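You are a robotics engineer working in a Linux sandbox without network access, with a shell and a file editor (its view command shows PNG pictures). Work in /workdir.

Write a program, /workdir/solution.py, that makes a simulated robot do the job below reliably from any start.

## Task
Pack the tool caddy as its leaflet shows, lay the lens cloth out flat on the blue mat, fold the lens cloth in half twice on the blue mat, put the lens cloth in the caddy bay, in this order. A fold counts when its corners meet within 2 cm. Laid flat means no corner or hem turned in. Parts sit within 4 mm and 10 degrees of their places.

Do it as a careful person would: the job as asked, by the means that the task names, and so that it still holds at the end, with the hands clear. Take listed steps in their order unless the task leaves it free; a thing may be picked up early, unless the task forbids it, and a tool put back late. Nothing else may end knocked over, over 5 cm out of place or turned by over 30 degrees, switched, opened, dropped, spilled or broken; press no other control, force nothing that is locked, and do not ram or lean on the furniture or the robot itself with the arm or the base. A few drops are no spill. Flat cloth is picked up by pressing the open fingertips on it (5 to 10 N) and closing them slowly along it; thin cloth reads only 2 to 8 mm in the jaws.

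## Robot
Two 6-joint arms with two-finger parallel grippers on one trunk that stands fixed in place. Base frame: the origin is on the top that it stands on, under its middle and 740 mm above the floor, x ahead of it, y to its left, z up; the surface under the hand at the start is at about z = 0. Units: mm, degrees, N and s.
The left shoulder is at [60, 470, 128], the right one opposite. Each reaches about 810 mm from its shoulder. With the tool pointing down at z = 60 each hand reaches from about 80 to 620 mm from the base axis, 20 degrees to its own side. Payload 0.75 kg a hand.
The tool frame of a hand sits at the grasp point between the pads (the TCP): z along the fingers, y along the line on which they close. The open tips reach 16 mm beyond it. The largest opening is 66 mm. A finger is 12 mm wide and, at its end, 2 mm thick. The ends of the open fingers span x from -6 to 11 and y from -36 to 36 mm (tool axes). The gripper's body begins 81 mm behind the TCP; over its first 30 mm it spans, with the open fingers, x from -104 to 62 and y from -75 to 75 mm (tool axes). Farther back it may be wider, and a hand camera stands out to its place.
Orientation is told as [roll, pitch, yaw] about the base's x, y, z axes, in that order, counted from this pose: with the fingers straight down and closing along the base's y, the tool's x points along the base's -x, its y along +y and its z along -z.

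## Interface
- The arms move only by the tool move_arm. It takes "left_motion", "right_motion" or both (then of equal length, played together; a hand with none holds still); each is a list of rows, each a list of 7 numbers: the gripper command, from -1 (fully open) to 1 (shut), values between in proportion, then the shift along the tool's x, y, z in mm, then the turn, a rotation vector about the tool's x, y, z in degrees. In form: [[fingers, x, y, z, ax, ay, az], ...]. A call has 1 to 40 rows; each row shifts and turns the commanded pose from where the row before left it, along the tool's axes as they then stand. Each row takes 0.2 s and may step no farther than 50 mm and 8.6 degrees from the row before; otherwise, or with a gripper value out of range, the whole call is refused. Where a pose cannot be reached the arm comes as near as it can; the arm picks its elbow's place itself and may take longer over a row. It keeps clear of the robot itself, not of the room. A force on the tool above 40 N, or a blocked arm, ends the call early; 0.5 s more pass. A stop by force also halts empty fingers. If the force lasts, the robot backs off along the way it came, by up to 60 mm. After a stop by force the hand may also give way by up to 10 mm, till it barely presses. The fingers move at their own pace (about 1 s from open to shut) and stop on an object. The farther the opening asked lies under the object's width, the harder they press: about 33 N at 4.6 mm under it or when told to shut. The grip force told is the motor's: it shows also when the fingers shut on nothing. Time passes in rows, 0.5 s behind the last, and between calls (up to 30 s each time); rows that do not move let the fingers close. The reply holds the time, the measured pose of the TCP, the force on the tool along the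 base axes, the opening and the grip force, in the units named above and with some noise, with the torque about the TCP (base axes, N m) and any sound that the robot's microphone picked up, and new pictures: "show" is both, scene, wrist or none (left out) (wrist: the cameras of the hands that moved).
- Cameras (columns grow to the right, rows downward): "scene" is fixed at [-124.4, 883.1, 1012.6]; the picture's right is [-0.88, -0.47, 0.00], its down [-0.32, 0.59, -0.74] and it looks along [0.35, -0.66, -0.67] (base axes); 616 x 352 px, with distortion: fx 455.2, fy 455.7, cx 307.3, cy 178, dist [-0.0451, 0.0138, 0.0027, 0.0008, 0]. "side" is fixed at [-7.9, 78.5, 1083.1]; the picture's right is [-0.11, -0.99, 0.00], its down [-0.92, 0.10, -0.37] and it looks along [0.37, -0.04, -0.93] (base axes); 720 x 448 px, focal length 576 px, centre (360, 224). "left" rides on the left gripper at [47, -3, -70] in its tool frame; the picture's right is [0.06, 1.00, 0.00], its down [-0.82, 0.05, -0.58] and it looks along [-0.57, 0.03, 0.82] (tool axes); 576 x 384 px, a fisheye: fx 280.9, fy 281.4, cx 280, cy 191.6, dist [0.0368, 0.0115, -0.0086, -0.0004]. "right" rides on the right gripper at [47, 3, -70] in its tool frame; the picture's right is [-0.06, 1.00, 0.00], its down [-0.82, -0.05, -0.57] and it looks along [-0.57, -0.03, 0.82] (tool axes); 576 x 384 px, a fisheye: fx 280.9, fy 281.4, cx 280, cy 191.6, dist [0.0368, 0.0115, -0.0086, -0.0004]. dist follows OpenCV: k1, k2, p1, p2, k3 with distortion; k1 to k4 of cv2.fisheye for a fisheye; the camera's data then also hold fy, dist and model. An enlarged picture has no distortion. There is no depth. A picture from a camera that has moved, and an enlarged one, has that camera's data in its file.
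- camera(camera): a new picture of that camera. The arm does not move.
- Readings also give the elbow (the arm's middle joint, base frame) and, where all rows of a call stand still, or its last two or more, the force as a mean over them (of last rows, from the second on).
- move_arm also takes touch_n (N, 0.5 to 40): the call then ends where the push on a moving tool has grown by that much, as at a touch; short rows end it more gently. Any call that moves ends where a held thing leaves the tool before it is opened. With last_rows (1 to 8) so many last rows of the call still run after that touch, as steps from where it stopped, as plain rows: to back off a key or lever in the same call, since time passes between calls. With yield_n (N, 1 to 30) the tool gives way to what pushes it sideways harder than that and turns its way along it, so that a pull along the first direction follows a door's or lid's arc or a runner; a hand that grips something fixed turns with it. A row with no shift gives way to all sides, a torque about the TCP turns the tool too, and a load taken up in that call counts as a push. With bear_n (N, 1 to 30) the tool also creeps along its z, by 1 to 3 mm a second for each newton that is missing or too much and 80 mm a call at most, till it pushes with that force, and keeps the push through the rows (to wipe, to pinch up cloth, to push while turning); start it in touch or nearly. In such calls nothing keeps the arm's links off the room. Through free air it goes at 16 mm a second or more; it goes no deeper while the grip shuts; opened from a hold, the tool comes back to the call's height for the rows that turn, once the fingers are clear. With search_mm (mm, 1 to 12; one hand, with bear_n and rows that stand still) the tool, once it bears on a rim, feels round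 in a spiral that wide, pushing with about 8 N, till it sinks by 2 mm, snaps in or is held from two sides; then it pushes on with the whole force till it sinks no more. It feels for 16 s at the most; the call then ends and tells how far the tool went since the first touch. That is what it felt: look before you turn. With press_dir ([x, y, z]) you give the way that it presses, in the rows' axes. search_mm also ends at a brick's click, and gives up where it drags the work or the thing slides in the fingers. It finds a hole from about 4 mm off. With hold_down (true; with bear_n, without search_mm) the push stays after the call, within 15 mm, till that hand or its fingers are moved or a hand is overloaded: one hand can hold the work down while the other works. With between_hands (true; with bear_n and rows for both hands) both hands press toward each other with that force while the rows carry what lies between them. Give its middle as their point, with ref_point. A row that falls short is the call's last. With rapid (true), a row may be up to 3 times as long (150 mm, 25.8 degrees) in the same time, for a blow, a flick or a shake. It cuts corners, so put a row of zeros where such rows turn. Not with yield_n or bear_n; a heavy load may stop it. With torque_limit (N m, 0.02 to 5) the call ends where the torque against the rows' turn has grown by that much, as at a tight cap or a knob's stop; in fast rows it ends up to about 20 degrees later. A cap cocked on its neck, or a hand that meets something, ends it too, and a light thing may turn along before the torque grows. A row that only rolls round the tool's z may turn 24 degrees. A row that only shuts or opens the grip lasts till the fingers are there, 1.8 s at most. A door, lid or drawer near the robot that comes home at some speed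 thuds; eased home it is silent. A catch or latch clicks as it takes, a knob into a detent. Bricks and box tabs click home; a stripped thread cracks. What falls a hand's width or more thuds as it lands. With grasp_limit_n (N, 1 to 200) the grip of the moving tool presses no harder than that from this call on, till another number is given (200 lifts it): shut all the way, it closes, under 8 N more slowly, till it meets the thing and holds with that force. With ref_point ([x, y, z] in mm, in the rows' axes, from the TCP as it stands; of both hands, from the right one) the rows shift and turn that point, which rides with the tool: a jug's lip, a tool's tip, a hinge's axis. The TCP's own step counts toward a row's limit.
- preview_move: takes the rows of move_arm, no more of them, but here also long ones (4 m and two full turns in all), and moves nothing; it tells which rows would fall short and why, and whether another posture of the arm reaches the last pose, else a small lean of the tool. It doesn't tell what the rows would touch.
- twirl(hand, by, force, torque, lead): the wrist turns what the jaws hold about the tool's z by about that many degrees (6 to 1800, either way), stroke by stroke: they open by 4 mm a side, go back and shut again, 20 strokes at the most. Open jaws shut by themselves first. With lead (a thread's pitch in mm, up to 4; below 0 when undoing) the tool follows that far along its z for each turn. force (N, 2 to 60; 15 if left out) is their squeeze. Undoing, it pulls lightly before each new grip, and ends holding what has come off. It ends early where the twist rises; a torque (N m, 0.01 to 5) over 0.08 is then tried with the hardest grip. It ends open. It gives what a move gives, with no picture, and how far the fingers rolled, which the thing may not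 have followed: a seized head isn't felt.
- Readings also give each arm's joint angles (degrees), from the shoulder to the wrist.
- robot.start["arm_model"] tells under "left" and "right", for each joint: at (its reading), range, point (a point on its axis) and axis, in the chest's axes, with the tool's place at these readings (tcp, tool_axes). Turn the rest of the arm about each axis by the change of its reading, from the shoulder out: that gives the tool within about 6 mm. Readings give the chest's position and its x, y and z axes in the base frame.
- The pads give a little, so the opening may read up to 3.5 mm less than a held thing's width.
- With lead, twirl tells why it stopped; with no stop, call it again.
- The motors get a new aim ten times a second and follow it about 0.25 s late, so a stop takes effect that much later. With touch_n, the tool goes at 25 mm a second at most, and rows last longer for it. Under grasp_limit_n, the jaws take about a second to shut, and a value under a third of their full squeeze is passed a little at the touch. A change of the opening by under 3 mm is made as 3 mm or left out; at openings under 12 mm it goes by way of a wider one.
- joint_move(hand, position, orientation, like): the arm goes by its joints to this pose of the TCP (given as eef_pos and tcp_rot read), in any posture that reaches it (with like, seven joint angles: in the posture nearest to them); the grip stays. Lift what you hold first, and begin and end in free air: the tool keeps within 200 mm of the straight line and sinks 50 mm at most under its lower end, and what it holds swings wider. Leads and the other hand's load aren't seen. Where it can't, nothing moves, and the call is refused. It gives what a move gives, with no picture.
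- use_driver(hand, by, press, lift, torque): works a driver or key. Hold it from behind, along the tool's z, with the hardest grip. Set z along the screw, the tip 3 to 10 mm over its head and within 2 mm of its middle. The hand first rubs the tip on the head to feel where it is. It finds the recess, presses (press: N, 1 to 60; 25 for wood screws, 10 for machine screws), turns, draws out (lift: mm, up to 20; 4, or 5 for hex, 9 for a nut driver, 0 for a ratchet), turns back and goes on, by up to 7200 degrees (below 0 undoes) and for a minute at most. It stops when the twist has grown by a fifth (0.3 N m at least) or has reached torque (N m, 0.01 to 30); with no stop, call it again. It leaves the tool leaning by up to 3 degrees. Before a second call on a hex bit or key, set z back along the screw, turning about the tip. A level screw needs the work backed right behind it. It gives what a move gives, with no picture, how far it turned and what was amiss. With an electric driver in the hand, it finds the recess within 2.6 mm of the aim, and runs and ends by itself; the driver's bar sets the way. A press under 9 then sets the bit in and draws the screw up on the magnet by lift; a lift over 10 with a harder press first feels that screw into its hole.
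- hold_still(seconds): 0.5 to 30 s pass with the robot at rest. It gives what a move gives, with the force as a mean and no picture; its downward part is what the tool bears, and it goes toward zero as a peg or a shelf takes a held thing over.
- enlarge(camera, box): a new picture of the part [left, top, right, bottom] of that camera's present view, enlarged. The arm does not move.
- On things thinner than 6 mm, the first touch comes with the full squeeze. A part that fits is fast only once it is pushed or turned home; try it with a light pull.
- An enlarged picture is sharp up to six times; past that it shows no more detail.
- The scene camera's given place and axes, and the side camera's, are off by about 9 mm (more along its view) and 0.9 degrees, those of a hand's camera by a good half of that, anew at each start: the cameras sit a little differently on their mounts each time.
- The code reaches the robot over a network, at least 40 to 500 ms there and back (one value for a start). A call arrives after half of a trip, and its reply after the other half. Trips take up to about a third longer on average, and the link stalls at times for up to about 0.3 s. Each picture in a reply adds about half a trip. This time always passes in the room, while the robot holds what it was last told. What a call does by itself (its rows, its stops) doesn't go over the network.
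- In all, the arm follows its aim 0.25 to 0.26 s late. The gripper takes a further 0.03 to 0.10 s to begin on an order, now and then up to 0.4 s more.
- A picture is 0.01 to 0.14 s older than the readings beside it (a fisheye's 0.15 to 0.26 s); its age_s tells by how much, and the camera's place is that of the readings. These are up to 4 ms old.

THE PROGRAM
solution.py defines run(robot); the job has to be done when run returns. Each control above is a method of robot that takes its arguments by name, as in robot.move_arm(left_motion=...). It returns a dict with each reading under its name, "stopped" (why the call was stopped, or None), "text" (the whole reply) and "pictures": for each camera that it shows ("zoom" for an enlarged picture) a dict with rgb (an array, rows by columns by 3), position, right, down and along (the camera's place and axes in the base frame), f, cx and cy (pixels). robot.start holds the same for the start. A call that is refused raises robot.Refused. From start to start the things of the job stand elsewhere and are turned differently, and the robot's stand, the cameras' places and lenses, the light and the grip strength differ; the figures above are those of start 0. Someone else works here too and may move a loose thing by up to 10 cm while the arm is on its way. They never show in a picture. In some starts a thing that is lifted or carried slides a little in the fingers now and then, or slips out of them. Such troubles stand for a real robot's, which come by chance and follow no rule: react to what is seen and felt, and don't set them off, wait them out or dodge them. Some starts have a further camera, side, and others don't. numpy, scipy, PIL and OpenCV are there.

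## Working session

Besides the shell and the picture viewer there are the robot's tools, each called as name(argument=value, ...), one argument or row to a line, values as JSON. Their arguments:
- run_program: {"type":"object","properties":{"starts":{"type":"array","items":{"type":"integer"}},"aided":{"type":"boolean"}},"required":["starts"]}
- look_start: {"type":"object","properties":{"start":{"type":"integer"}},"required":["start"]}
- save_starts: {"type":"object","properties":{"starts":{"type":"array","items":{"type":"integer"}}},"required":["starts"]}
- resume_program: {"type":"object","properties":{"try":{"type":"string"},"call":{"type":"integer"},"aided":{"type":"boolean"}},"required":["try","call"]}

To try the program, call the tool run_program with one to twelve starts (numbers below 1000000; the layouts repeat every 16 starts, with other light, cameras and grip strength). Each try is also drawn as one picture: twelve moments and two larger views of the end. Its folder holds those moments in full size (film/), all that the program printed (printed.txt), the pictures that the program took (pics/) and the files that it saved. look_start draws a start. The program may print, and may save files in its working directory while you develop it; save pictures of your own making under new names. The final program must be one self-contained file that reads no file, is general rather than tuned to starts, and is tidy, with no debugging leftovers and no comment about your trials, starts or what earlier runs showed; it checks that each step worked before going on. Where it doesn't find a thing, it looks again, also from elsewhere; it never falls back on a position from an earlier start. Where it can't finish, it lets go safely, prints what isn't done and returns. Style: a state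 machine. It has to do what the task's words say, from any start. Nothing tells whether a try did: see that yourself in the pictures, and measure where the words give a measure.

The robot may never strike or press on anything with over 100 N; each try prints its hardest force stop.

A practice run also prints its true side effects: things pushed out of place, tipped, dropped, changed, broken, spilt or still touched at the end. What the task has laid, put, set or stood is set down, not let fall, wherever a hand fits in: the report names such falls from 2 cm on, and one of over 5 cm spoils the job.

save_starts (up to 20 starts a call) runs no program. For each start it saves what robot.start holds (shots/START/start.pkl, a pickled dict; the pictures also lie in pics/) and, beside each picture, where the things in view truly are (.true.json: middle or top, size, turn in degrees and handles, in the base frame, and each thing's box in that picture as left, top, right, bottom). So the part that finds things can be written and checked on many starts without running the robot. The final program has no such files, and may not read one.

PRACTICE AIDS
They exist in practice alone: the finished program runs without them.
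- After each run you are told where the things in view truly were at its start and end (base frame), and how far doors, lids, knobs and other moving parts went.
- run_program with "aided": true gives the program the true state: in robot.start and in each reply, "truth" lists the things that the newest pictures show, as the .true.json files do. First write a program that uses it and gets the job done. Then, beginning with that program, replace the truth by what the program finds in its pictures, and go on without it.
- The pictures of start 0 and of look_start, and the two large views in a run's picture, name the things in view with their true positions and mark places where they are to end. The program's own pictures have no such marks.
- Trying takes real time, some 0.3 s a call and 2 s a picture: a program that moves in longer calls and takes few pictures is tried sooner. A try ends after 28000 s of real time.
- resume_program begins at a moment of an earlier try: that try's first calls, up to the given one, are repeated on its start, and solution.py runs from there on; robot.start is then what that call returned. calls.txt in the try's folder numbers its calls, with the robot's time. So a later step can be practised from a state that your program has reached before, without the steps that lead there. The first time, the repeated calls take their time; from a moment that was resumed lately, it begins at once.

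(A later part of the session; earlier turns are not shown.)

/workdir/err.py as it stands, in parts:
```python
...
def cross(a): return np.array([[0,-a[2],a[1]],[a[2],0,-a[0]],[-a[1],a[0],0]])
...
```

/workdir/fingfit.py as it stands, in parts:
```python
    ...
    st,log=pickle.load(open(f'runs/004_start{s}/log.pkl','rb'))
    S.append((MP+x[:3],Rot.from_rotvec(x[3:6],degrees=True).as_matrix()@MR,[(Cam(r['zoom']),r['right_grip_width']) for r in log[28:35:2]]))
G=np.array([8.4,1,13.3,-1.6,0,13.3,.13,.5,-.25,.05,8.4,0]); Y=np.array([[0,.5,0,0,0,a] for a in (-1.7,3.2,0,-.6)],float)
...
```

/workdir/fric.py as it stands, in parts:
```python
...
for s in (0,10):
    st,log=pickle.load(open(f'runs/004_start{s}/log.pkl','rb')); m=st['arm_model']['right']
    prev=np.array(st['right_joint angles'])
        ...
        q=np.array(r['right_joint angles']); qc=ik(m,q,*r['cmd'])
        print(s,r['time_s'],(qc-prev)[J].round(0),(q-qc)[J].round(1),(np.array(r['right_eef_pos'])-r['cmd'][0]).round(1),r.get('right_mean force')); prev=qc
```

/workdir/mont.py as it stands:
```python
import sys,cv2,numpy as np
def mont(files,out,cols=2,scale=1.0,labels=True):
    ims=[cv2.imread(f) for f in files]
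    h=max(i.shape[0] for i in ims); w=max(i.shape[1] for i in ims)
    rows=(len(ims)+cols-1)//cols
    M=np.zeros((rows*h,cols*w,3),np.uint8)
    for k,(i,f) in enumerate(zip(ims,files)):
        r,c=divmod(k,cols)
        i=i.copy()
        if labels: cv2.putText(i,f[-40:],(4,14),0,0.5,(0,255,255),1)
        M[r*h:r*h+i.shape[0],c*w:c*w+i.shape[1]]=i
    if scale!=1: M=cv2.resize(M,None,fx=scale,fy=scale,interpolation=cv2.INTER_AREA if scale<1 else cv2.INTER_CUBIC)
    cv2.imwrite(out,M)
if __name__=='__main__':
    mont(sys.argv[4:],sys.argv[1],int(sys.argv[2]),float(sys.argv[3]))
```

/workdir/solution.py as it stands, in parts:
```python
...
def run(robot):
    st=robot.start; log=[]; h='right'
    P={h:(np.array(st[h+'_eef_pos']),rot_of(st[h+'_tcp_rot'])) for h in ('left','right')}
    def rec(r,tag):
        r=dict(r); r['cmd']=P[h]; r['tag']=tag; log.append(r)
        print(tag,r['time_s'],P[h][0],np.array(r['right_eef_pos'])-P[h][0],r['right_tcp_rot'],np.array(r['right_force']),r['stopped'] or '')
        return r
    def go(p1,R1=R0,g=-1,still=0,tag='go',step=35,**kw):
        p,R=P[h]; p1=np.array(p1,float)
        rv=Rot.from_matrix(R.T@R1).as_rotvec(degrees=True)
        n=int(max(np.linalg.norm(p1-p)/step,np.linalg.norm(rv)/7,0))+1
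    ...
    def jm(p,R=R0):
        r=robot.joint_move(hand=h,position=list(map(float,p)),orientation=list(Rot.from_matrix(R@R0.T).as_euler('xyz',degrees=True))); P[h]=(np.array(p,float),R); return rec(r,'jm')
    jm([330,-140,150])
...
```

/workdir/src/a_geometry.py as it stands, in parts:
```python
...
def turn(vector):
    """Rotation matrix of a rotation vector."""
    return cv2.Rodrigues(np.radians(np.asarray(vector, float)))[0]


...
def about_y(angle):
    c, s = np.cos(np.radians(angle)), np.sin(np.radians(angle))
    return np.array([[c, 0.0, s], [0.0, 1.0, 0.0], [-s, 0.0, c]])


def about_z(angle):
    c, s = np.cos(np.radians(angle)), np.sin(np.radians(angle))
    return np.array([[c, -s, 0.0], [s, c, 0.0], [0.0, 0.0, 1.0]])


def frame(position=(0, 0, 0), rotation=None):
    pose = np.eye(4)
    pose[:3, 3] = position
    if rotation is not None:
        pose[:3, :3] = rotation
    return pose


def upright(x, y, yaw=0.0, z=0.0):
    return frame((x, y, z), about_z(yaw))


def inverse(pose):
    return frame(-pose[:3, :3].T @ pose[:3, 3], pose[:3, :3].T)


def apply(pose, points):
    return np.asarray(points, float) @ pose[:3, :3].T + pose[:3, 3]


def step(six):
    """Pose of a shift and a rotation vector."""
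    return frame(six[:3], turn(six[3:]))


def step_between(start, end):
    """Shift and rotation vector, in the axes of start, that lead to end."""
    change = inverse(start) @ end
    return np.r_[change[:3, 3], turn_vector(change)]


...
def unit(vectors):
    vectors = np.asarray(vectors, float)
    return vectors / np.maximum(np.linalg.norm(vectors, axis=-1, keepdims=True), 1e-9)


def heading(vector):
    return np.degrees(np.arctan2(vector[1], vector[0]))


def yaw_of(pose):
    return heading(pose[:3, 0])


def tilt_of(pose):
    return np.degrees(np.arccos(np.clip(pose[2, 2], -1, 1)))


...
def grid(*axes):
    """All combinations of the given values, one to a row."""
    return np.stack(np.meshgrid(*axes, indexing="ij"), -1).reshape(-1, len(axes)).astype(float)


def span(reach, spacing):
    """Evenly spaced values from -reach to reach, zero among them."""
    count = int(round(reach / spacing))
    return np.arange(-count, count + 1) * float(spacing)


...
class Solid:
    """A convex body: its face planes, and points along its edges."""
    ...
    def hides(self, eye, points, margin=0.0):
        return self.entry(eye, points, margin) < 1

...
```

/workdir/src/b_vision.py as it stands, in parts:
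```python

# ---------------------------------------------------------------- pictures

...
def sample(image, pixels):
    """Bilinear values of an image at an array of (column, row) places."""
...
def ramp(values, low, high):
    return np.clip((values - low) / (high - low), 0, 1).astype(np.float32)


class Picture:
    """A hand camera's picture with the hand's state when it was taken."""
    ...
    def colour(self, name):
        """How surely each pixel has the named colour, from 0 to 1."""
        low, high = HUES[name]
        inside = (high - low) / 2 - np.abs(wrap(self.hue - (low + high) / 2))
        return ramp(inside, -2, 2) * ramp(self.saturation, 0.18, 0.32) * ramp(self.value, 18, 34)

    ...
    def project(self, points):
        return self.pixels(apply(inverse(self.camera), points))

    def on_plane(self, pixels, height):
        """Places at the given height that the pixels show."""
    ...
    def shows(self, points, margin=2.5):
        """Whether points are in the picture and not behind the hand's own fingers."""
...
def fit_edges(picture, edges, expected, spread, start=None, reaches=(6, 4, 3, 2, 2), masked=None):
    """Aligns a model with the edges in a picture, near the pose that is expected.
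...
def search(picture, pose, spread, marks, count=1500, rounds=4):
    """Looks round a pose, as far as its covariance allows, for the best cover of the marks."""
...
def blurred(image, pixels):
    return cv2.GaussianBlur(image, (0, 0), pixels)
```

View /workdir/tmp/a.png

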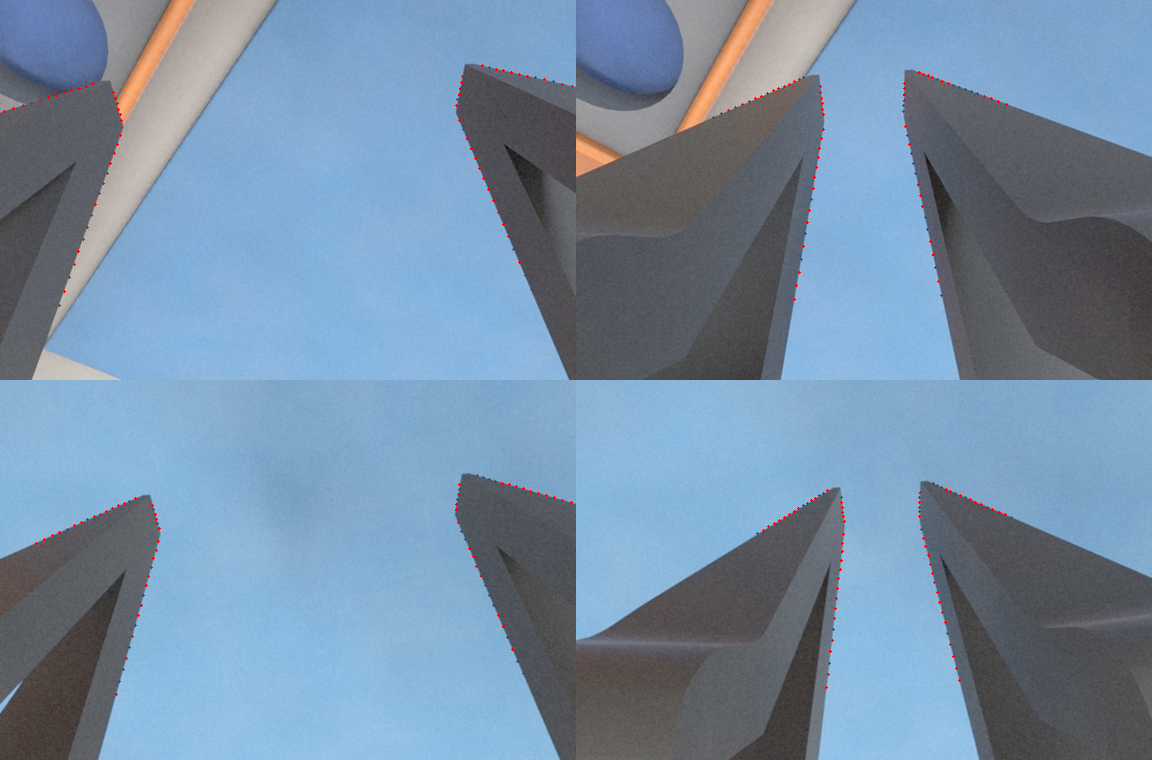

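```bash
cd /workdir
cat > build.py <<'E'
import sys,glob
s=''.join(open(f).read() for f in sorted(glob.glob('/workdir/src/*.py')))
open('/workdir/lib.py','w').write(s)
for f in sys.argv[1:]: s+='\n\n'+open(f).read()
open('/workdir/solution.py','w').write(s)
compile(s,'solution.py','exec')
E
mkdir -p dev; cd src; cat > c_robot.py <<'E'


# ---------------------------------------------------------------- the robot

UPPER_ARM, FOREARM, HAND_LENGTH, ELBOW_OFFSET = 305.9, 300.0, 199.7, 11.22
JOINT_LOW = np.array([-170.0, -100.0, 15.0, -80.0, 8.0, -168.0])
JOINT_HIGH = np.array([170.0, 68.0, 172.0, 80.0, 123.0, 168.0])
WIDEST = 66.0

# A finger in tool axes, with y counted outward from its gripping face.
TIP = np.array([3.5, 0.0, 13.4])
TIP_NEAR, TIP_FAR = np.array([8.51, 1.62, 13.4]), np.array([-1.38, -0.1, 13.4])
RISE_NEAR, RISE_FAR = np.array([0.2, 0.446, -1.0]), np.array([-0.363, 0.103, -1.0])
FINGER = [
    Solid([(near[0] if a else far[0], near[1] if b else far[1], near[2])
           for near, far in ((TIP_NEAR + d * RISE_NEAR, TIP_FAR + d * RISE_FAR) for d in (0, 80))
           for a in (0, 1) for b in (0, 1)]),
    Solid(np.vstack([grid((-20, 19), (6, 27), (-36,)), grid((-26, 29), (7, 33), (-48,)),
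                     grid((-30, 29), (9, 40), (-66,)), grid((-30, 20), (9, 42), (-81,))])),
]


def forward(shoulder, joints, lengths=(UPPER_ARM, FOREARM)):
    """Tool pose at the six joint angles, from the waist to the wrist's twist."""
    waist = about_z(joints[0])
    forearm = waist @ about_y(joints[1] + joints[2])
    hand = forearm @ about_z(joints[3]) @ about_y(joints[4]) @ about_z(joints[5])
    elbow = shoulder + lengths[0] * (waist @ about_y(joints[1] + ELBOW_OFFSET))[:, 2]
    return frame(elbow + lengths[1] * forearm[:, 2] + HAND_LENGTH * hand[:, 2], hand)


def backward(shoulder, pose, lengths=(UPPER_ARM, FOREARM)):
    """Joint angles for a tool pose, elbow up. Out of reach, the arm is stretched toward it."""
    wrist = pose[:3, 3] - HAND_LENGTH * pose[:3, 2] - shoulder
    reach = np.linalg.norm(wrist)
    slope = np.degrees(np.arctan2(np.hypot(wrist[0], wrist[1]), wrist[2]))
    upper, fore = (np.degrees(np.arccos(np.clip((a * a + reach ** 2 - b * b) / (2 * a * reach), -1, 1)))
                   for a, b in (lengths, lengths[::-1]))
    hand = (about_z(heading(wrist)) @ about_y(slope + fore)).T @ pose[:3, :3]
    return np.array([heading(wrist), slope - upper - ELBOW_OFFSET, upper + fore + ELBOW_OFFSET,
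                     heading(hand[:, 2]), tilt_of(hand), heading((-hand[2, 0], hand[2, 1]))])


def loads(joints):
    """Rough torque of the arm's own weight on each joint, in N m."""
    upper, fore = np.radians([joints[1] + ELBOW_OFFSET, joints[1] + joints[2]])
    roll, pitch = np.radians(joints[3:5])
    hand = np.sin(fore) * np.cos(pitch) + np.cos(fore) * np.cos(roll) * np.sin(pitch)
    elbow = 3.5 * np.sin(fore) + 0.7 * hand
    on_pitch = np.sin(fore) * np.cos(roll) * np.cos(pitch) + np.cos(fore) * np.sin(pitch)
    on_roll = -np.sin(fore) * np.sin(roll) * np.sin(pitch)
    return np.array([0, elbow + 6.3 * np.sin(upper), elbow, 0.7 * on_roll, 0.7 * on_pitch, 0])


class Calibration:
    """Kalman filter over what the readings leave out, and over the places of caddy and mat.

    An arm's errors are its joint offsets, the shift and tilt of its foot, the shift and turn of
    its camera's mount, the sag of its joints under load, and the lengths of its two links.
    """

    ARM_SPREAD = np.r_[1.0, 0.7, 0.7, 2.5, 2.5, 3.0, 5, 5, 2, 0.3, 0.3, 5, 5, 5, 0.45, 0.45, 0.45,
                       0.001, 0.05, 0.1, 0.4, 0.4, 0.001, 1.0, 1.0]
    WOBBLE = np.array([0.4, 0.4, 0.4, 0.1, 0.1, 0.1])

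    def __init__(self, start):
        size = len(self.ARM_SPREAD)
        self.part = {"right": slice(0, size), "left": slice(size, 2 * size),
                     "caddy": slice(2 * size, 2 * size + 3), "mat": slice(2 * size + 3, 2 * size + 6)}
        self.state = np.zeros(2 * size + 6)
        self.covariance = np.diag(np.r_[self.ARM_SPREAD, self.ARM_SPREAD, np.ones(6)] ** 2)
        self.shoulder, self.mount = {}, {}
        for side in ("left", "right"):
            self.shoulder[side] = np.add(start["arm_model"][side]["point"][1], start["chest position"])
            data = start["pictures"][side]
            axes = Rotation.from_matrix(np.c_[data["right"], data["down"], data["along"]])
            self.mount[side] = inverse(read_pose(start, side)) @ frame(data["position"], axes.as_matrix())

    def _arm(self, side, state=None):
        errors = (self.state if state is None else state)[self.part[side]]
        foot = frame(self.shoulder[side] + errors[6:9], turn(np.r_[errors[9:11], 0]))
        return errors[:6], errors[17:23], foot, errors[23:25] + (UPPER_ARM, FOREARM)

    def tool(self, side, joints, state=None):
        """Where the tool truly is when the joints read so."""
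        offsets, sag, foot, lengths = self._arm(side, state)
        return foot @ forward(0.0, joints + offsets + sag * loads(joints + offsets), lengths)

    def joints(self, side, tool):
        """What the joints must read for the tool to truly be at a pose."""
        offsets, sag, foot, lengths = self._arm(side)
        joints = backward(0.0, inverse(foot) @ tool, lengths)
        return joints - sag * loads(joints) - offsets

    def camera_in_tool(self, side, state=None):
        errors = (self.state if state is None else state)[self.part[side]]
        return frame(self.mount[side][:3, 3] + errors[11:14], turn(errors[14:17]) @ self.mount[side][:3, :3])

    def place(self, name, state=None):
        return upright(*(self.state if state is None else state)[self.part[name]])

    def put(self, name, pose, spread=(12.0, 12.0, 3.0)):
        """Forgets where a thing was and takes it to be near a pose."""
        part = self.part[name]
        self.state[part] = pose[0, 3], pose[1, 3], yaw_of(pose)
        self.covariance[part, :] = self.covariance[:, part] = 0
        self.covariance[part, part] = np.diag(np.square(spread))

    def refresh(self, picture):
        picture.tool = self.tool(picture.side, picture.joints)
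        picture.camera = picture.tool @ self.camera_in_tool(picture.side)

    def expect(self, picture, thing):
        """Expected pose of a thing in a picture, its covariance, and its slopes to the state.

        The thing is "caddy", "mat", "fingers", or a pose that is taken as exact.
        """
        self.refresh(picture)

        def seen(state, wobble=np.zeros(6)):
            mount = self.camera_in_tool(picture.side, state)
            if isinstance(thing, str) and thing == "fingers":
                return inverse(mount @ step(0.1 * wobble))
            target = self.place(thing, state) if isinstance(thing, str) else thing
            return inverse(self.tool(picture.side, picture.joints, state) @ step(wobble) @ mount) @ target

        now = seen(self.state)
        slopes = np.stack([step_between(now, seen(self.state + 0.01 * axis)) / 0.01
                           for axis in np.eye(len(self.state))], 1)
        noise = np.stack([step_between(now, seen(self.state, axis)) for axis in np.diag(self.WOBBLE)], 1)
        return picture.camera @ now, slopes @ self.covariance @ slopes.T + noise @ noise.T, slopes

    def learn(self, fit, spread, slopes):
        gain = self.covariance @ slopes.T @ np.linalg.inv(spread)
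        self.state = self.state + gain @ fit.change
        self.covariance = self.covariance - gain @ (spread - fit.spread) @ gain.T


def read_pose(reply, side):
    rotation = Rotation.from_euler("xyz", reply[side + "_tcp_rot"], degrees=True).as_matrix()
    return frame(reply[side + "_eef_pos"], rotation @ POINTING_DOWN)


class Friction:
    """How far each joint's command must lead it to move it, either way. Learnt on the go."""

    BASE = np.array([[-0.12, -0.45, -0.2, -0.06, -0.3, -0.15], [0.12, 0.3, 0.3, 0.06, 0.2, 0.15]])
    PER_LOAD = np.array([[0, -0.28, -0.17, 0, 0, 0], [0, -0.07, 0.0, 0, 0, 0]])

    def __init__(self):
        self.learnt = np.zeros((2, 6))

    def lead(self, joints, ways):
        """Leads for joints that turn down (-1), rest (0) or turn up (1)."""
        down, up = self.BASE + self.PER_LOAD * loads(joints) + self.learnt
        return (up + down) / 2 + ways * np.maximum(up - down, 0) / 2

    def learn(self, wanted, reached, ways):
        for row, way in enumerate((-1, 1)):
            self.learnt[row] += 0.7 * (ways == way) * np.clip(wanted - reached, -0.6, 0.6)
        self.learnt = np.clip(self.learnt, -1.2, 1.2)


class Arm:
    """One arm, moved in true poses."""

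    def __init__(self, robot, calibration, side):
        self.robot, self.calibration, self.side = robot, calibration, side
        self.shoulder = calibration.shoulder[side]
        self.friction = Friction()
        self.grip = -1.0
        self.read(robot.start)
        self.aim = self.joints.copy()

    def read(self, reply):
        self.joints = backward(self.shoulder, read_pose(reply, self.side))
        self.opening = reply[self.side + "_grip_width"]
        self.squeeze = reply[self.side + "_grip_force"]
        self.force = np.array(reply.get(self.side + "_mean force") or reply[self.side + "_force"])

    @property
    def pose(self):
        return self.calibration.tool(self.side, self.joints)

    def reaches(self, pose):
        joints = self.calibration.joints(self.side, pose)
        return bool((joints >= JOINT_LOW).all() and (joints <= JOINT_HIGH).all())

    def set_opening(self, width):
        self.grip = float(np.clip(1 - 2 * width / WIDEST, -1, 1))

    def reset_aim(self):
        """Gives the arm a known command again, after a stop has changed it."""
        aim = self.joints + self.friction.lead(self.joints, 0)
        pose = forward(self.shoulder, aim)
        angles = Rotation.from_matrix(pose[:3, :3] @ POINTING_DOWN).as_euler("xyz", degrees=True)
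        self.read(self.robot.joint_move(hand=self.side, position=pose[:3, 3].tolist(),
                                        orientation=angles.tolist()))
        self.aim = aim

    def _polar(self, pose):
        """Bearing, radius, height, lean and twist of a pose, as seen from the shoulder."""
        offset = pose[:3, 3] - self.shoulder
        hand = about_z(-heading(offset)) @ pose[:3, :3]
        axis = np.cross(-UP, hand[:, 2])
        lean = unit(axis) * np.degrees(np.arctan2(np.linalg.norm(axis), -hand[2, 2]))
        twist = yaw_of(POINTING_DOWN @ turn(-lean) @ hand)
        twist += 360 * round((self.calibration.joints(self.side, pose)[5] - twist) / 360)
        return np.r_[heading(offset), np.hypot(*offset[:2]), offset[2], lean, twist]

    def line(self, start, end, pace, swing=False):
        """Poses from start to end, pace apart: straight, or swinging round the shoulder."""
        a, b = self._polar(start), self._polar(end)
        length = max(np.linalg.norm(end[:3, 3] - start[:3, 3]), swing * abs(b[0] - a[0]) * 5)
        turning = np.linalg.norm(b[3:] - a[3:]) + abs(b[0] - a[0]) * swing
        poses = []
        for share in np.linspace(0, 1, int(max(length / pace, turning / 7)) + 2)[1:]:
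            c = a + share * (b - a)
            position = self.shoulder + about_z(c[0]) @ (c[1], 0, c[2])
            if not swing:
                position = start[:3, 3] + share * (end[:3, 3] - start[:3, 3])
            bearing = about_z(heading(position - self.shoulder))
            poses.append(frame(position, bearing @ turn(c[3:6]) @ POINTING_DOWN @ about_z(c[6])))
        return poses

    def through(self, poses, pace, swing=False):
        corners = [self.pose] + list(poses)
        return [pose for a, b in zip(corners, corners[1:]) for pose in self.line(a, b, pace, swing)]

    def aims(self, poses, rest=2):
        """Joint commands that lead the arm along the poses and leave it at rest on the last."""
        anchor, ways, aims = self.joints.copy(), np.zeros(6), []
        for pose in poses:
            joints = np.clip(self.calibration.joints(self.side, pose), JOINT_LOW - 2, JOINT_HIGH + 2)
            turning = np.abs(joints - anchor) > 0.04
            ways = np.where(turning, np.sign(joints - anchor), ways)
            anchor = np.where(turning, joints, anchor)
            aims.append(joints + self.friction.lead(joints, ways))
        self.wanted = joints, ways
        return aims + [aims[-1]] * rest + [joints + self.friction.lead(joints, 0)]

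    def row(self, start, end):
        return step_between(forward(self.shoulder, start), forward(self.shoulder, end))

    def picture(self, reply):
        tool = self.pose
        return Picture(reply["pictures"][self.side], self.side, self.joints, self.opening, tool,
                       tool @ self.calibration.camera_in_tool(self.side))


class Body:
    """Both arms, and the calls that move them."""

    def __init__(self, robot):
        self.robot = robot
        self.calibration = Calibration(robot.start)
        self.left, self.right = (Arm(robot, self.calibration, side) for side in ("left", "right"))
        self.reply = robot.start

    def play(self, aims, look=False, grips=None, **options):
        """Plays joint commands, a list for each arm, together. Tells whether they ran through."""
        count = max(map(len, aims.values()))
        rows = {arm: [] for arm in aims}
        last = {arm: arm.aim for arm in aims}
        for index in range(count):
            goal = {arm: path[min(index, len(path) - 1)] for arm, path in aims.items()}
            sizes = [np.linalg.norm(arm.row(last[arm], goal[arm]).reshape(2, 3), axis=1) for arm in aims]
            pieces = int(np.max(np.array(sizes) / (45.0, 8.0))) + 1
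            for arm in aims:
                if grips and arm in grips:
                    arm.grip = float(grips[arm][min(index, len(grips[arm]) - 1)])
                path = np.linspace(last[arm], goal[arm], pieces + 1)
                rows[arm] += [[arm.grip] + arm.row(a, b).tolist() for a, b in zip(path, path[1:])]
            last = goal
        total = len(next(iter(rows.values())))
        for first in range(0, total, 40):
            call = {arm.side + "_motion": rows[arm][first:first + 40] for arm in aims}
            if look and first + 40 >= total:
                call["show"] = "wrist"
            self.take(self.robot.move_arm(**call, **options))
            if self.reply["stopped"]:
                for arm in aims:
                    arm.reset_aim()
                return False
        for arm in aims:
            arm.aim = last[arm]
        return True

    def take(self, reply):
        self.reply = reply
        self.left.read(reply)
        self.right.read(reply)

    def follow(self, paths, look=False, free=True, **options):
        """Leads each arm along its poses. In free air, the outcome teaches it its friction."""
        done = self.play({arm: arm.aims(poses) for arm, poses in paths.items()}, look, **options)
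        if done and free:
            for arm in paths:
                arm.friction.learn(arm.wanted[0], arm.joints, arm.wanted[1])
        return done

    def move(self, arm, *poses, pace=25.0, swing=False, **options):
        return self.follow({arm: arm.through(poses, pace, swing)}, **options)

    def settle(self, arm, pose, across=0.5, along=1.0, angle=0.4, tries=6):
        """Corrects the tool's pose in small moves until it is as close as asked."""
        for _ in range(tries + 1):
            shift = pose[:3, 3] - arm.pose[:3, 3]
            twist = np.linalg.norm(step_between(arm.pose, pose)[3:])
            if np.hypot(*shift[:2]) < across and abs(shift[2]) < along and twist < angle:
                return True
            if not self.move(arm, pose, pace=8):
                break
        return False

    def wait(self, arm, rows=1, **options):
        return self.play({arm: [arm.aim] * rows}, **options)

    def look(self, arm):
        """A picture from the arm's camera, with the arm at rest."""
        while arm.side not in self.reply.get("pictures", ()) or self.reply is self.robot.start:
            self.wait(arm, look=True)
        picture = arm.picture(self.reply)
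        self.reply = {**self.reply, "pictures": {name: data for name, data in self.reply["pictures"].items()
                                                 if name != arm.side}}
        return picture
E
cat > d_fixtures.py <<'E'


# ---------------------------------------------------------------- caddy, mat and fingers

# The caddy's axes: x from its middle toward the bay, y to the left, z up from the top it stands on.
FOAM_TOP, POCKET_FLOOR, RIM_TOP = 24.2, 12.6, 27.0
CADDY_HALF = np.array([178.0, 106.0])
BAY_MIDDLE, BAY_HALF, BAY_FLOOR = np.array([90.0, 0.0]), np.array([82.0, 100.0]), 7.0
MAT_HALF, MAT_TOP = 155.0, 2.0


@dataclass
class Pocket:
    middle: tuple
    size: tuple             # one number if round
    colour: str = ""

    def __post_init__(self):
        if len(self.size) == 1:
            angles = np.radians(np.arange(0, 360, 9))
            normals = np.c_[np.cos(angles), np.sin(angles)]
            outline = normals * (self.size[0] - 0.2) / 2
        else:
            outline, normals = rectangle((np.array(self.size) - 0.2) / 2, 3.5)
        self.outline = np.c_[outline + self.middle, np.full(len(outline), FOAM_TOP)]
        self.normals = np.c_[normals, np.zeros(len(normals))]

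    def holds(self, points, margin):
        offset = np.abs(points[:, :2] - self.middle)
        if len(self.size) == 1:
            return np.hypot(*offset.T) < self.size[0] / 2 - margin
        return (offset < np.array(self.size) / 2 - margin).all(1)

    def edges(self, eye, blur):
        """The rim, and the foot of the far wall, where the two are farther apart than blur."""
        sight = eye - self.outline
        wall = -(sight * self.normals).sum(1) / sight[:, 2] * (FOAM_TOP - POCKET_FLOOR)
        foot = self.outline - (FOAM_TOP - POCKET_FLOOR) * UP
        exit_points = foot + (eye - foot) * (FOAM_TOP - POCKET_FLOOR) / (eye[2] - POCKET_FLOOR)
        rim_seen = (wall <= 0) | (wall > blur)
        foot_seen = (wall > blur) & self.holds(exit_points, blur / 2)
        tangents = np.cross(UP, self.normals)
        return (np.vstack([self.outline[rim_seen], foot[foot_seen]]),
                np.vstack([tangents[rim_seen], tangents[foot_seen]]))


def rectangle(half, spacing):
    """Points along a rectangle's sides, and the outward normals there."""
    points, normals = [], []
    for axis, sign in itertools.product((0, 1), (-1, 1)):
        reach = half[1 - axis] - 0.6 * spacing
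        for along in np.linspace(-reach, reach, int(2 * reach / spacing) + 1):
            points.append(np.roll((sign * half[axis], along), axis))
            normals.append(np.roll((sign, 0.0), axis))
    return np.array(points), np.array(normals)


def level(points, height):
    return np.c_[np.asarray(points, float)[:, :2], np.full(len(points), float(height))]


POCKETS = {
    "black spool": Pocket((-29.3, -77.4), (34,)),
    "red spool": Pocket((-29.3, -29.25), (34,), "red"),
    "tip cleaner": Pocket((-29.3, 20.85), (40,)),
    "solder spool": Pocket((-29.3, 74.95), (42,), "blue"),
    "multimeter": Pocket((-97.6, 52.05), (52, 86), "yellow"),
    "left battery": Pocket((-97.6, -10.15), (28, 19), "orange"),
    "right battery": Pocket((-97.6, -41.3), (28, 19), "orange"),
    "flux bottle": Pocket((-97.6, -79.3), (30,)),
    "solder pump": Pocket((-152.85, 22.9), (23, 142.2), "green"),
    "tip pack": Pocket((-152.85, -77.35), (26, 30), "purple"),
}


def caddy_edges(eye, filled=()):
    """Edges of the empty pockets, and where the foam meets the caddy's walls."""
    blur = max(0.013 * eye[2], 1.2)
    parts = [pocket.edges(eye, blur) for name, pocket in POCKETS.items() if name not in filled]
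    points, normals = rectangle((88.1, 102.4), 6.0)
    points = level(points + (-85.75, 0), FOAM_TOP)
    facing = ((eye - points)[:, :2] * normals).sum(1) < 0
    clear_of_corners = (points[:, 0] > -165) | (np.abs(points[:, 1]) < 93)
    seen = facing & clear_of_corners & (normals[:, 0] < 0.5)
    parts.append((points[seen], np.cross(UP, level(normals[seen], 0))))
    return tuple(np.vstack(arrays) for arrays in zip(*parts))


def caddy_marks(picture, blur):
    """Marks for the caddy's orange rim and bay, its grey foam and its coloured pockets."""
    maps = {name: picture.colour(name) for name in HUES}
    orange = blurred(maps["orange"], blur)
    rim, normals = rectangle(CADDY_HALF - 2, 14.0)
    divider = grid((4,), span(90, 15))
    marks = [(level(np.vstack([rim, divider]), RIM_TOP - 1), orange, 3.0),
             (level(grid(span(60, 30), span(80, 40)) + BAY_MIDDLE, BAY_FLOOR), orange, 1.0),
             (level(rim + 14 * normals, 5), orange, -1.0),
             (level(grid((-5, -62, -133), span(90, 20)), FOAM_TOP), blurred(sum(maps.values()), blur), -1.5)]
    for pocket in POCKETS.values():
        if pocket.colour:
            inner = pocket.middle + 0.6 * (pocket.outline[::4, :2] - pocket.middle)
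            marks.append((level(inner, FOAM_TOP - 4), blurred(maps[pocket.colour], blur), 0.5))
    return marks


def mat_edges(eye):
    points, normals = rectangle((MAT_HALF, MAT_HALF), 8.0)
    return level(points, MAT_TOP - 0.3), np.cross(UP, level(normals, 0))


def mat_marks(picture, blur):
    blue = blurred(picture.colour("blue"), blur)
    points, normals = rectangle((MAT_HALF, MAT_HALF), 14.0)
    return [(level(points - 5 * normals, MAT_TOP), blue, 1.0), (level(points + 5 * normals, MAT_TOP), blue, -1.0)]


def finger_outline(opening):
    """Points on the fingers' outlines as the hand's camera sees them, tangents and normals."""
    tip = TIP_NEAR * (1, 0, 1) - TIP_FAR * (1, 0, 1)
    lines = ((TIP_NEAR, RISE_NEAR, np.linspace(2, 24, 23), (1, 0.5, 0.6)),
             (TIP_FAR, RISE_FAR, np.linspace(2, 34, 25), (0, -1, 0)),
             (TIP_FAR, tip / 10, np.linspace(2, 8, 7), (0, -1, 0)))
    rows = [((corner + d * way + (0, opening / 2, 0)) * flip, unit(way) * flip, unit(normal) * flip)
            for corner, way, distances, normal in lines for d in distances
            for flip in np.array([(1, -1, 1), (1, 1, 1)])]
    return np.swapaxes(rows, 0, 1)


def top_view(picture, image, low, high, cell, height=0.0):
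    """An image laid on the level at a height, indexed by x and y, and where it could be seen."""
    xs, ys = (np.arange(low[axis], high[axis], cell) for axis in (0, 1))
    points = level(grid(xs, ys), height)
    values = sample(image, picture.project(points))
    return values.reshape((len(xs), len(ys)) + image.shape[2:]), picture.shows(points).reshape(len(xs), len(ys))


def find_flat(picture, marks, yaws, cell=6.0):
    """Likeliest upright pose of a large marked thing anywhere in front of the robot."""
    low, high, size = np.array([-150.0, -900.0]), np.array([950.0, 900.0]), int(230 / cell)
    views = []
    for points, image, weight in marks:
        view, seen = top_view(picture, image, low, high, cell, points[:, 2].mean())
        views.append(np.where(seen, view, 0.4).astype(np.float32))
    best = (-np.inf, None)
    for yaw in yaws:
        total = 0
        for (points, _, weight), view in zip(marks, views):
            kernel = np.zeros((2 * size + 1, 2 * size + 1), np.float32)
            cells = np.round((points @ about_z(yaw).T)[:, :2] / cell).astype(int) + size
            np.add.at(kernel, tuple(cells.T), weight / len(points))
            total = total + cv2.matchTemplate(view, kernel, cv2.TM_CCORR)
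        place = np.unravel_index(total.argmax(), total.shape)
        if total[place] > best[0]:
            best = (total[place], upright(*(low + (np.array(place) + size) * cell), yaw))
    return best[1]


class Locator:
    """Finds the caddy, the mat and the fingers in pictures, and calibrates the arms by them."""

    def __init__(self, calibration):
        self.calibration = calibration

    def _track(self, picture, name, edges, marks, masked, least):
        expected, spread, slopes = self.calibration.expect(picture, name)
        vagueness = np.sqrt(np.trace(spread[:3, :3]))
        start = expected
        if vagueness > 3:
            start, _ = search(picture, expected, spread, marks(picture, 4.0), rounds=3)
            start, _ = search(picture, start, spread / 16, marks(picture, 1.5), rounds=3)
        fit = fit_edges(picture, edges, expected, spread, start, (8, 6, 4, 3, 2, 2), masked)
        surprise = fit.change @ np.linalg.solve(spread, fit.change)
        self.last = fit, surprise
        if fit.matches < least or fit.share < 0.55 or surprise > 60:
            return None
        self.calibration.learn(fit, spread, slopes)
        picture.tool, picture.camera = (self.calibration.place(name) @ inverse(fit.pose) @ pose
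                                        for pose in (picture.tool, picture.camera))
        return fit

    def caddy(self, picture, filled=(), hidden=None):
        """Fits the caddy. On success the picture's poses become exact with regard to it."""
        def masked(points):
            return ~picture.shows(points) | (hidden(points) if hidden else False)

        return self._track(picture, "caddy", lambda eye: caddy_edges(eye, filled), caddy_marks, masked, 50)

    def mat(self, picture, hidden=None):
        caddy = self.calibration.place("caddy")
        body = Solid(apply(caddy, grid(*zip(-CADDY_HALF, CADDY_HALF), (0, RIM_TOP))), spacing=500)

        def masked(points):
            return (~picture.shows(points) | body.hides(picture.camera[:3, 3], points, 3)
                    | (hidden(points) if hidden else False))

        return self._track(picture, "mat", mat_edges, mat_marks, masked, 25)

    def find_caddy(self, picture, filled=(), hidden=None):
        self.calibration.refresh(picture)
        self.calibration.put("caddy", find_flat(picture, caddy_marks(picture, 3.0), np.arange(-180, 180, 7.5)))
        return self.caddy(picture, filled, hidden)

    def find_mat(self, picture):
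        self.calibration.refresh(picture)
        marks = mat_marks(picture, 3.0)
        marks.append((level(grid(span(120, 30), span(120, 30)), MAT_TOP), marks[0][1], 1.0))
        self.calibration.put("mat", find_flat(picture, marks, np.arange(-45, 45, 5.0)))
        return self.mat(picture)

    def fingers(self, picture):
        """Fits the fingers' outline, seen against the mat, to place the camera on its mount."""
        expected, spread, slopes = self.calibration.expect(picture, "fingers")
        points, tangents, normals = finger_outline(picture.opening)
        blue = picture.colour("blue") * ramp(picture.value, 45, 70)
        start = expected
        for blur, gap, share in ((6, 2.5, 1), (2, 1.0, 1 / 25)):
            image = blurred(blue, blur)
            start, score = search(picture, start, spread * share,
                                  [(points + gap * normals, image, 1.0), (points - gap * normals, image, -1.0)])
        fit = fit_edges(picture, lambda eye: (points, tangents), expected, spread, start)
        self.last = fit, score
        if fit.share < 0.7:
            return None
        self.calibration.learn(fit, spread, slopes)
        return fit
E
cd ..; python3 build.py; cat > t_cal.py <<'E'
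from lib import *
import pickle,time
np.set_printoptions(suppress=True,precision=2,linewidth=200)
class Rb: pass
for s in (0,1,4,10):
    st,log=pickle.load(open(f'runs/004_start{s}/log.pkl','rb')); rb=Rb(); rb.start=st
    b=Body(rb); L=Locator(b.calibration); t0=time.time(); o=[]
    for k,r in enumerate(log[1:27]):
        b.right.read(r); p=b.right.picture(r)
        if k==0: continue
        before=p.tool.copy()
        f=L.find_caddy(p) if k==1 else L.caddy(p)
        o.append(f"{L.last[0].matches}/{L.last[0].share:.2f}/{L.last[1]:.0f}/{np.linalg.norm(step_between(before,p.tool)[:3]):.1f}"+('' if f else 'X'))
    print(s,' '.join(o),round(time.time()-t0,1))
    for r in log[28:35:4]:
        b.right.read(r); p=b.right.picture(r); f=L.fingers(p); print('  fingers',L.last[0].share,L.last[1],L.last[0].change)
    print(b.calibration.state[:25],b.calibration.state[50:53]); print(np.sqrt(np.diag(b.calibration.covariance))[:25])
    if s in (0,10):
        ims=[]
        for r in log[28:37:4]:
            b.right.read(r); p=b.right.picture(r); uv=grid(np.arange(576),np.arange(384)); P=p.on_plane(uv,0); m=p.shows(P).reshape(576,384).T
            im=(255*(r['pictures']['right']['rgb']/255.)**.6).astype(np.uint8); im[~m]=im[~m]*[1,.7,.7]; ims.append(im)
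        cv2.imwrite(f'tmp/f{s}.png',np.hstack(ims)[...,::-1])
    if s==0:
        print('touch',b.calibration.tool('right',backward(b.right.shoulder,read_pose({'right_eef_pos':[150.2,-149,19.4],'right_tcp_rot':[-.1,.1,.2]},'right'))))
E
python3 t_cal.py; python3 mont.py tmp/a.png 1 0.8 tmp/f0.png tmp/f10.png
```

```text
0 459/0.96/2/5.5 405/0.95/5/6.3 518/0.98/0/0.2 353/0.98/2/1.9 422/0.96/1/0.3 391/0.98/1/0.8 467/0.97/1/0.4 586/0.98/0/0.2 263/0.98/2/1.1 463/0.98/0/0.3 390/0.97/1/0.4 408/0.98/1/0.4 502/0.97/1/0.4 379/0.97/1/0.5 278/0.98/1/0.3 378/0.99/0/0.1 458/0.98/1/0.4 462/0.97/0/0.3 527/0.97/0/0.1 327/0.96/0/0.2 344/0.95/1/0.4 391/0.96/2/0.7 185/0.93/0/0.1 427/0.95/0/0.3 311/0.96/0/0.0 1.9
  fingers 0.9454545454545454 0.48679691925644875 [ 0.3   0.17  1.99 -0.01 -0.02  0.52]
  fingers 1.0 0.5602178424596786 [ 0.06  0.03  0.05 -0.   -0.    0.02]
[-0.19  0.11 -0.02 -2.76  1.13 -1.8  -1.71  0.3  -1.45 -0.35 -0.17 -2.63 -0.76  1.98 -0.04 -0.21 -0.59  0.   -0.   -0.02 -0.53 -0.51  0.    0.05  0.85] [393.82 -97.74  -1.  ]
[0.74 0.31 0.3  0.06 0.11 0.12 4.67 4.66 0.83 0.16 0.12 0.07 0.12 0.15 0.04 0.04 0.08 0.   0.02 0.08 0.19 0.19 0.   0.52 0.58]
touch [[  -1.     -0.06    0.03  156.23]
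 [  -0.06    1.     -0.04 -154.46]
 [  -0.03   -0.04   -1.     15.71]
 [   0.      0.      0.      1.  ]]
1 422/0.94/2/2.9 338/0.94/3/3.6 395/0.93/1/2.2 502/0.98/0/0.2 285/0.91/2/0.9 320/0.95/0/0.7 295/0.91/1/0.3 390/0.97/2/1.0 423/0.95/0/0.3 506/0.95/2/0.5 577/0.97/0/0.2 294/0.98/0/0.3 421/0.96/1/0.3 320/0.96/1/0.5 454/0.96/2/0.4 479/0.97/0/0.2 370/0.96/0/0.2 289/0.97/0/0.1 394/1.00/1/0.3 428/0.98/0/0.2 416/0.97/0/0.2 508/0.97/0/0.3 269/0.93/0/0.2 391/0.97/1/0.3 383/0.93/0/0.2 2.0
  fingers 1.0 0.7092612087726593 [ 0.41  0.21  1.54  0.01 -0.05 -0.23]
  fingers 1.0 0.3971763253211975 [ 0.07  0.03 -0.03  0.   -0.   -0.  ]
[ 0.17  0.05 -0.01 -1.38 -0.7   3.45 -1.05 -0.13 -1.65 -0.14 -0.16 -0.23  4.33 -2.22 -0.08 -0.28  0.31  0.    0.01 -0.03 -0.49 -0.44  0.    0.53  1.44] [ 396.04 -191.23   -0.03]
[0.81 0.29 0.27 0.05 0.1  0.12 4.65 4.67 0.77 0.13 0.12 0.08 0.13 0.16 0.04 0.04 0.08 0.   0.02 0.08 0.21 0.19 0.   0.48 0.55]
4 439/0.96/3/5.7 287/0.94/2/5.8 408/0.96/1/1.7 513/0.97/2/0.6 238/0.96/1/0.3 357/0.98/3/2.2 425/0.95/2/0.6 379/0.96/2/1.0 477/0.97/2/0.4 582/0.98/1/0.3 583/0.98/0/0.3 264/0.96/0/0.2 463/0.97/1/0.4 381/0.94/1/0.4 420/0.98/1/0.3 482/0.93/2/0.4 389/0.96/1/0.4 274/0.96/1/0.4 377/0.98/0/0.1 466/0.98/1/0.2 452/0.99/1/0.2 531/0.96/1/0.3 334/0.96/0/0.2 354/0.96/1/0.3 414/0.97/0/0.1 2.0
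  fingers 1.0 0.7849696278572083 [ 0.34  0.15  1.99 -0.   -0.03 -0.62]
  fingers 1.0 0.8262345194816589 [ 0.06  0.02  0.   -0.   -0.   -0.01]
[ 1.1  -0.06  0.19 -1.94  1.66  0.13 -0.81  1.81 -1.94 -0.16 -0.23 -2.02 -2.36  4.51  0.09 -0.7   0.67  0.    0.02  0.   -0.34 -0.57  0.    0.59  1.36] [ 382.68 -136.42    0.64]
[0.74 0.29 0.28 0.05 0.1  0.12 4.66 4.66 0.78 0.15 0.12 0.07 0.12 0.14 0.04 0.04 0.08 0.   0.02 0.08 0.21 0.19 0.   0.48 0.52]
10 377/0.95/2/9.3 327/0.95/3/6.5 395/0.94/1/0.9 502/0.97/1/0.7 244/0.92/1/0.5 424/0.96/3/0.9 420/0.95/2/0.6 405/0.96/4/1.7 495/0.94/1/0.4 585/0.95/1/0.5 574/0.96/0/0.1 282/0.98/0/0.1 473/0.97/1/0.6 392/0.95/1/0.3 449/0.97/1/0.2 389/0.97/1/0.3 387/0.95/2/0.5 273/0.96/0/0.1 307/0.95/0/0.1 475/0.98/1/0.4 449/0.98/1/0.3 511/0.96/0/0.1 321/0.94/0/0.2 428/0.96/0/0.1 420/0.95/1/0.3 1.9
  fingers 1.0 0.5359026193618774 [ 0.38  0.24  2.03  0.01 -0.04 -0.59]
  fingers 1.0 0.3729838728904724 [ 0.07  0.06 -0.01  0.   -0.   -0.  ]
[ 0.29 -0.36  0.63 -1.49  1.66 -1.22  0.71  2.52 -0.9  -0.06  0.07  6.46 -3.   -5.22 -0.47 -0.03  0.63  0.   -0.   -0.01 -0.49 -0.42  0.    0.83  1.54] [ 385.89 -188.51   -0.04]
[0.73 0.28 0.26 0.05 0.1  0.13 4.65 4.66 0.77 0.14 0.12 0.09 0.16 0.17 0.04 0.04 0.1  0.   0.02 0.08 0.21 0.19 0.   0.48 0.55]
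```

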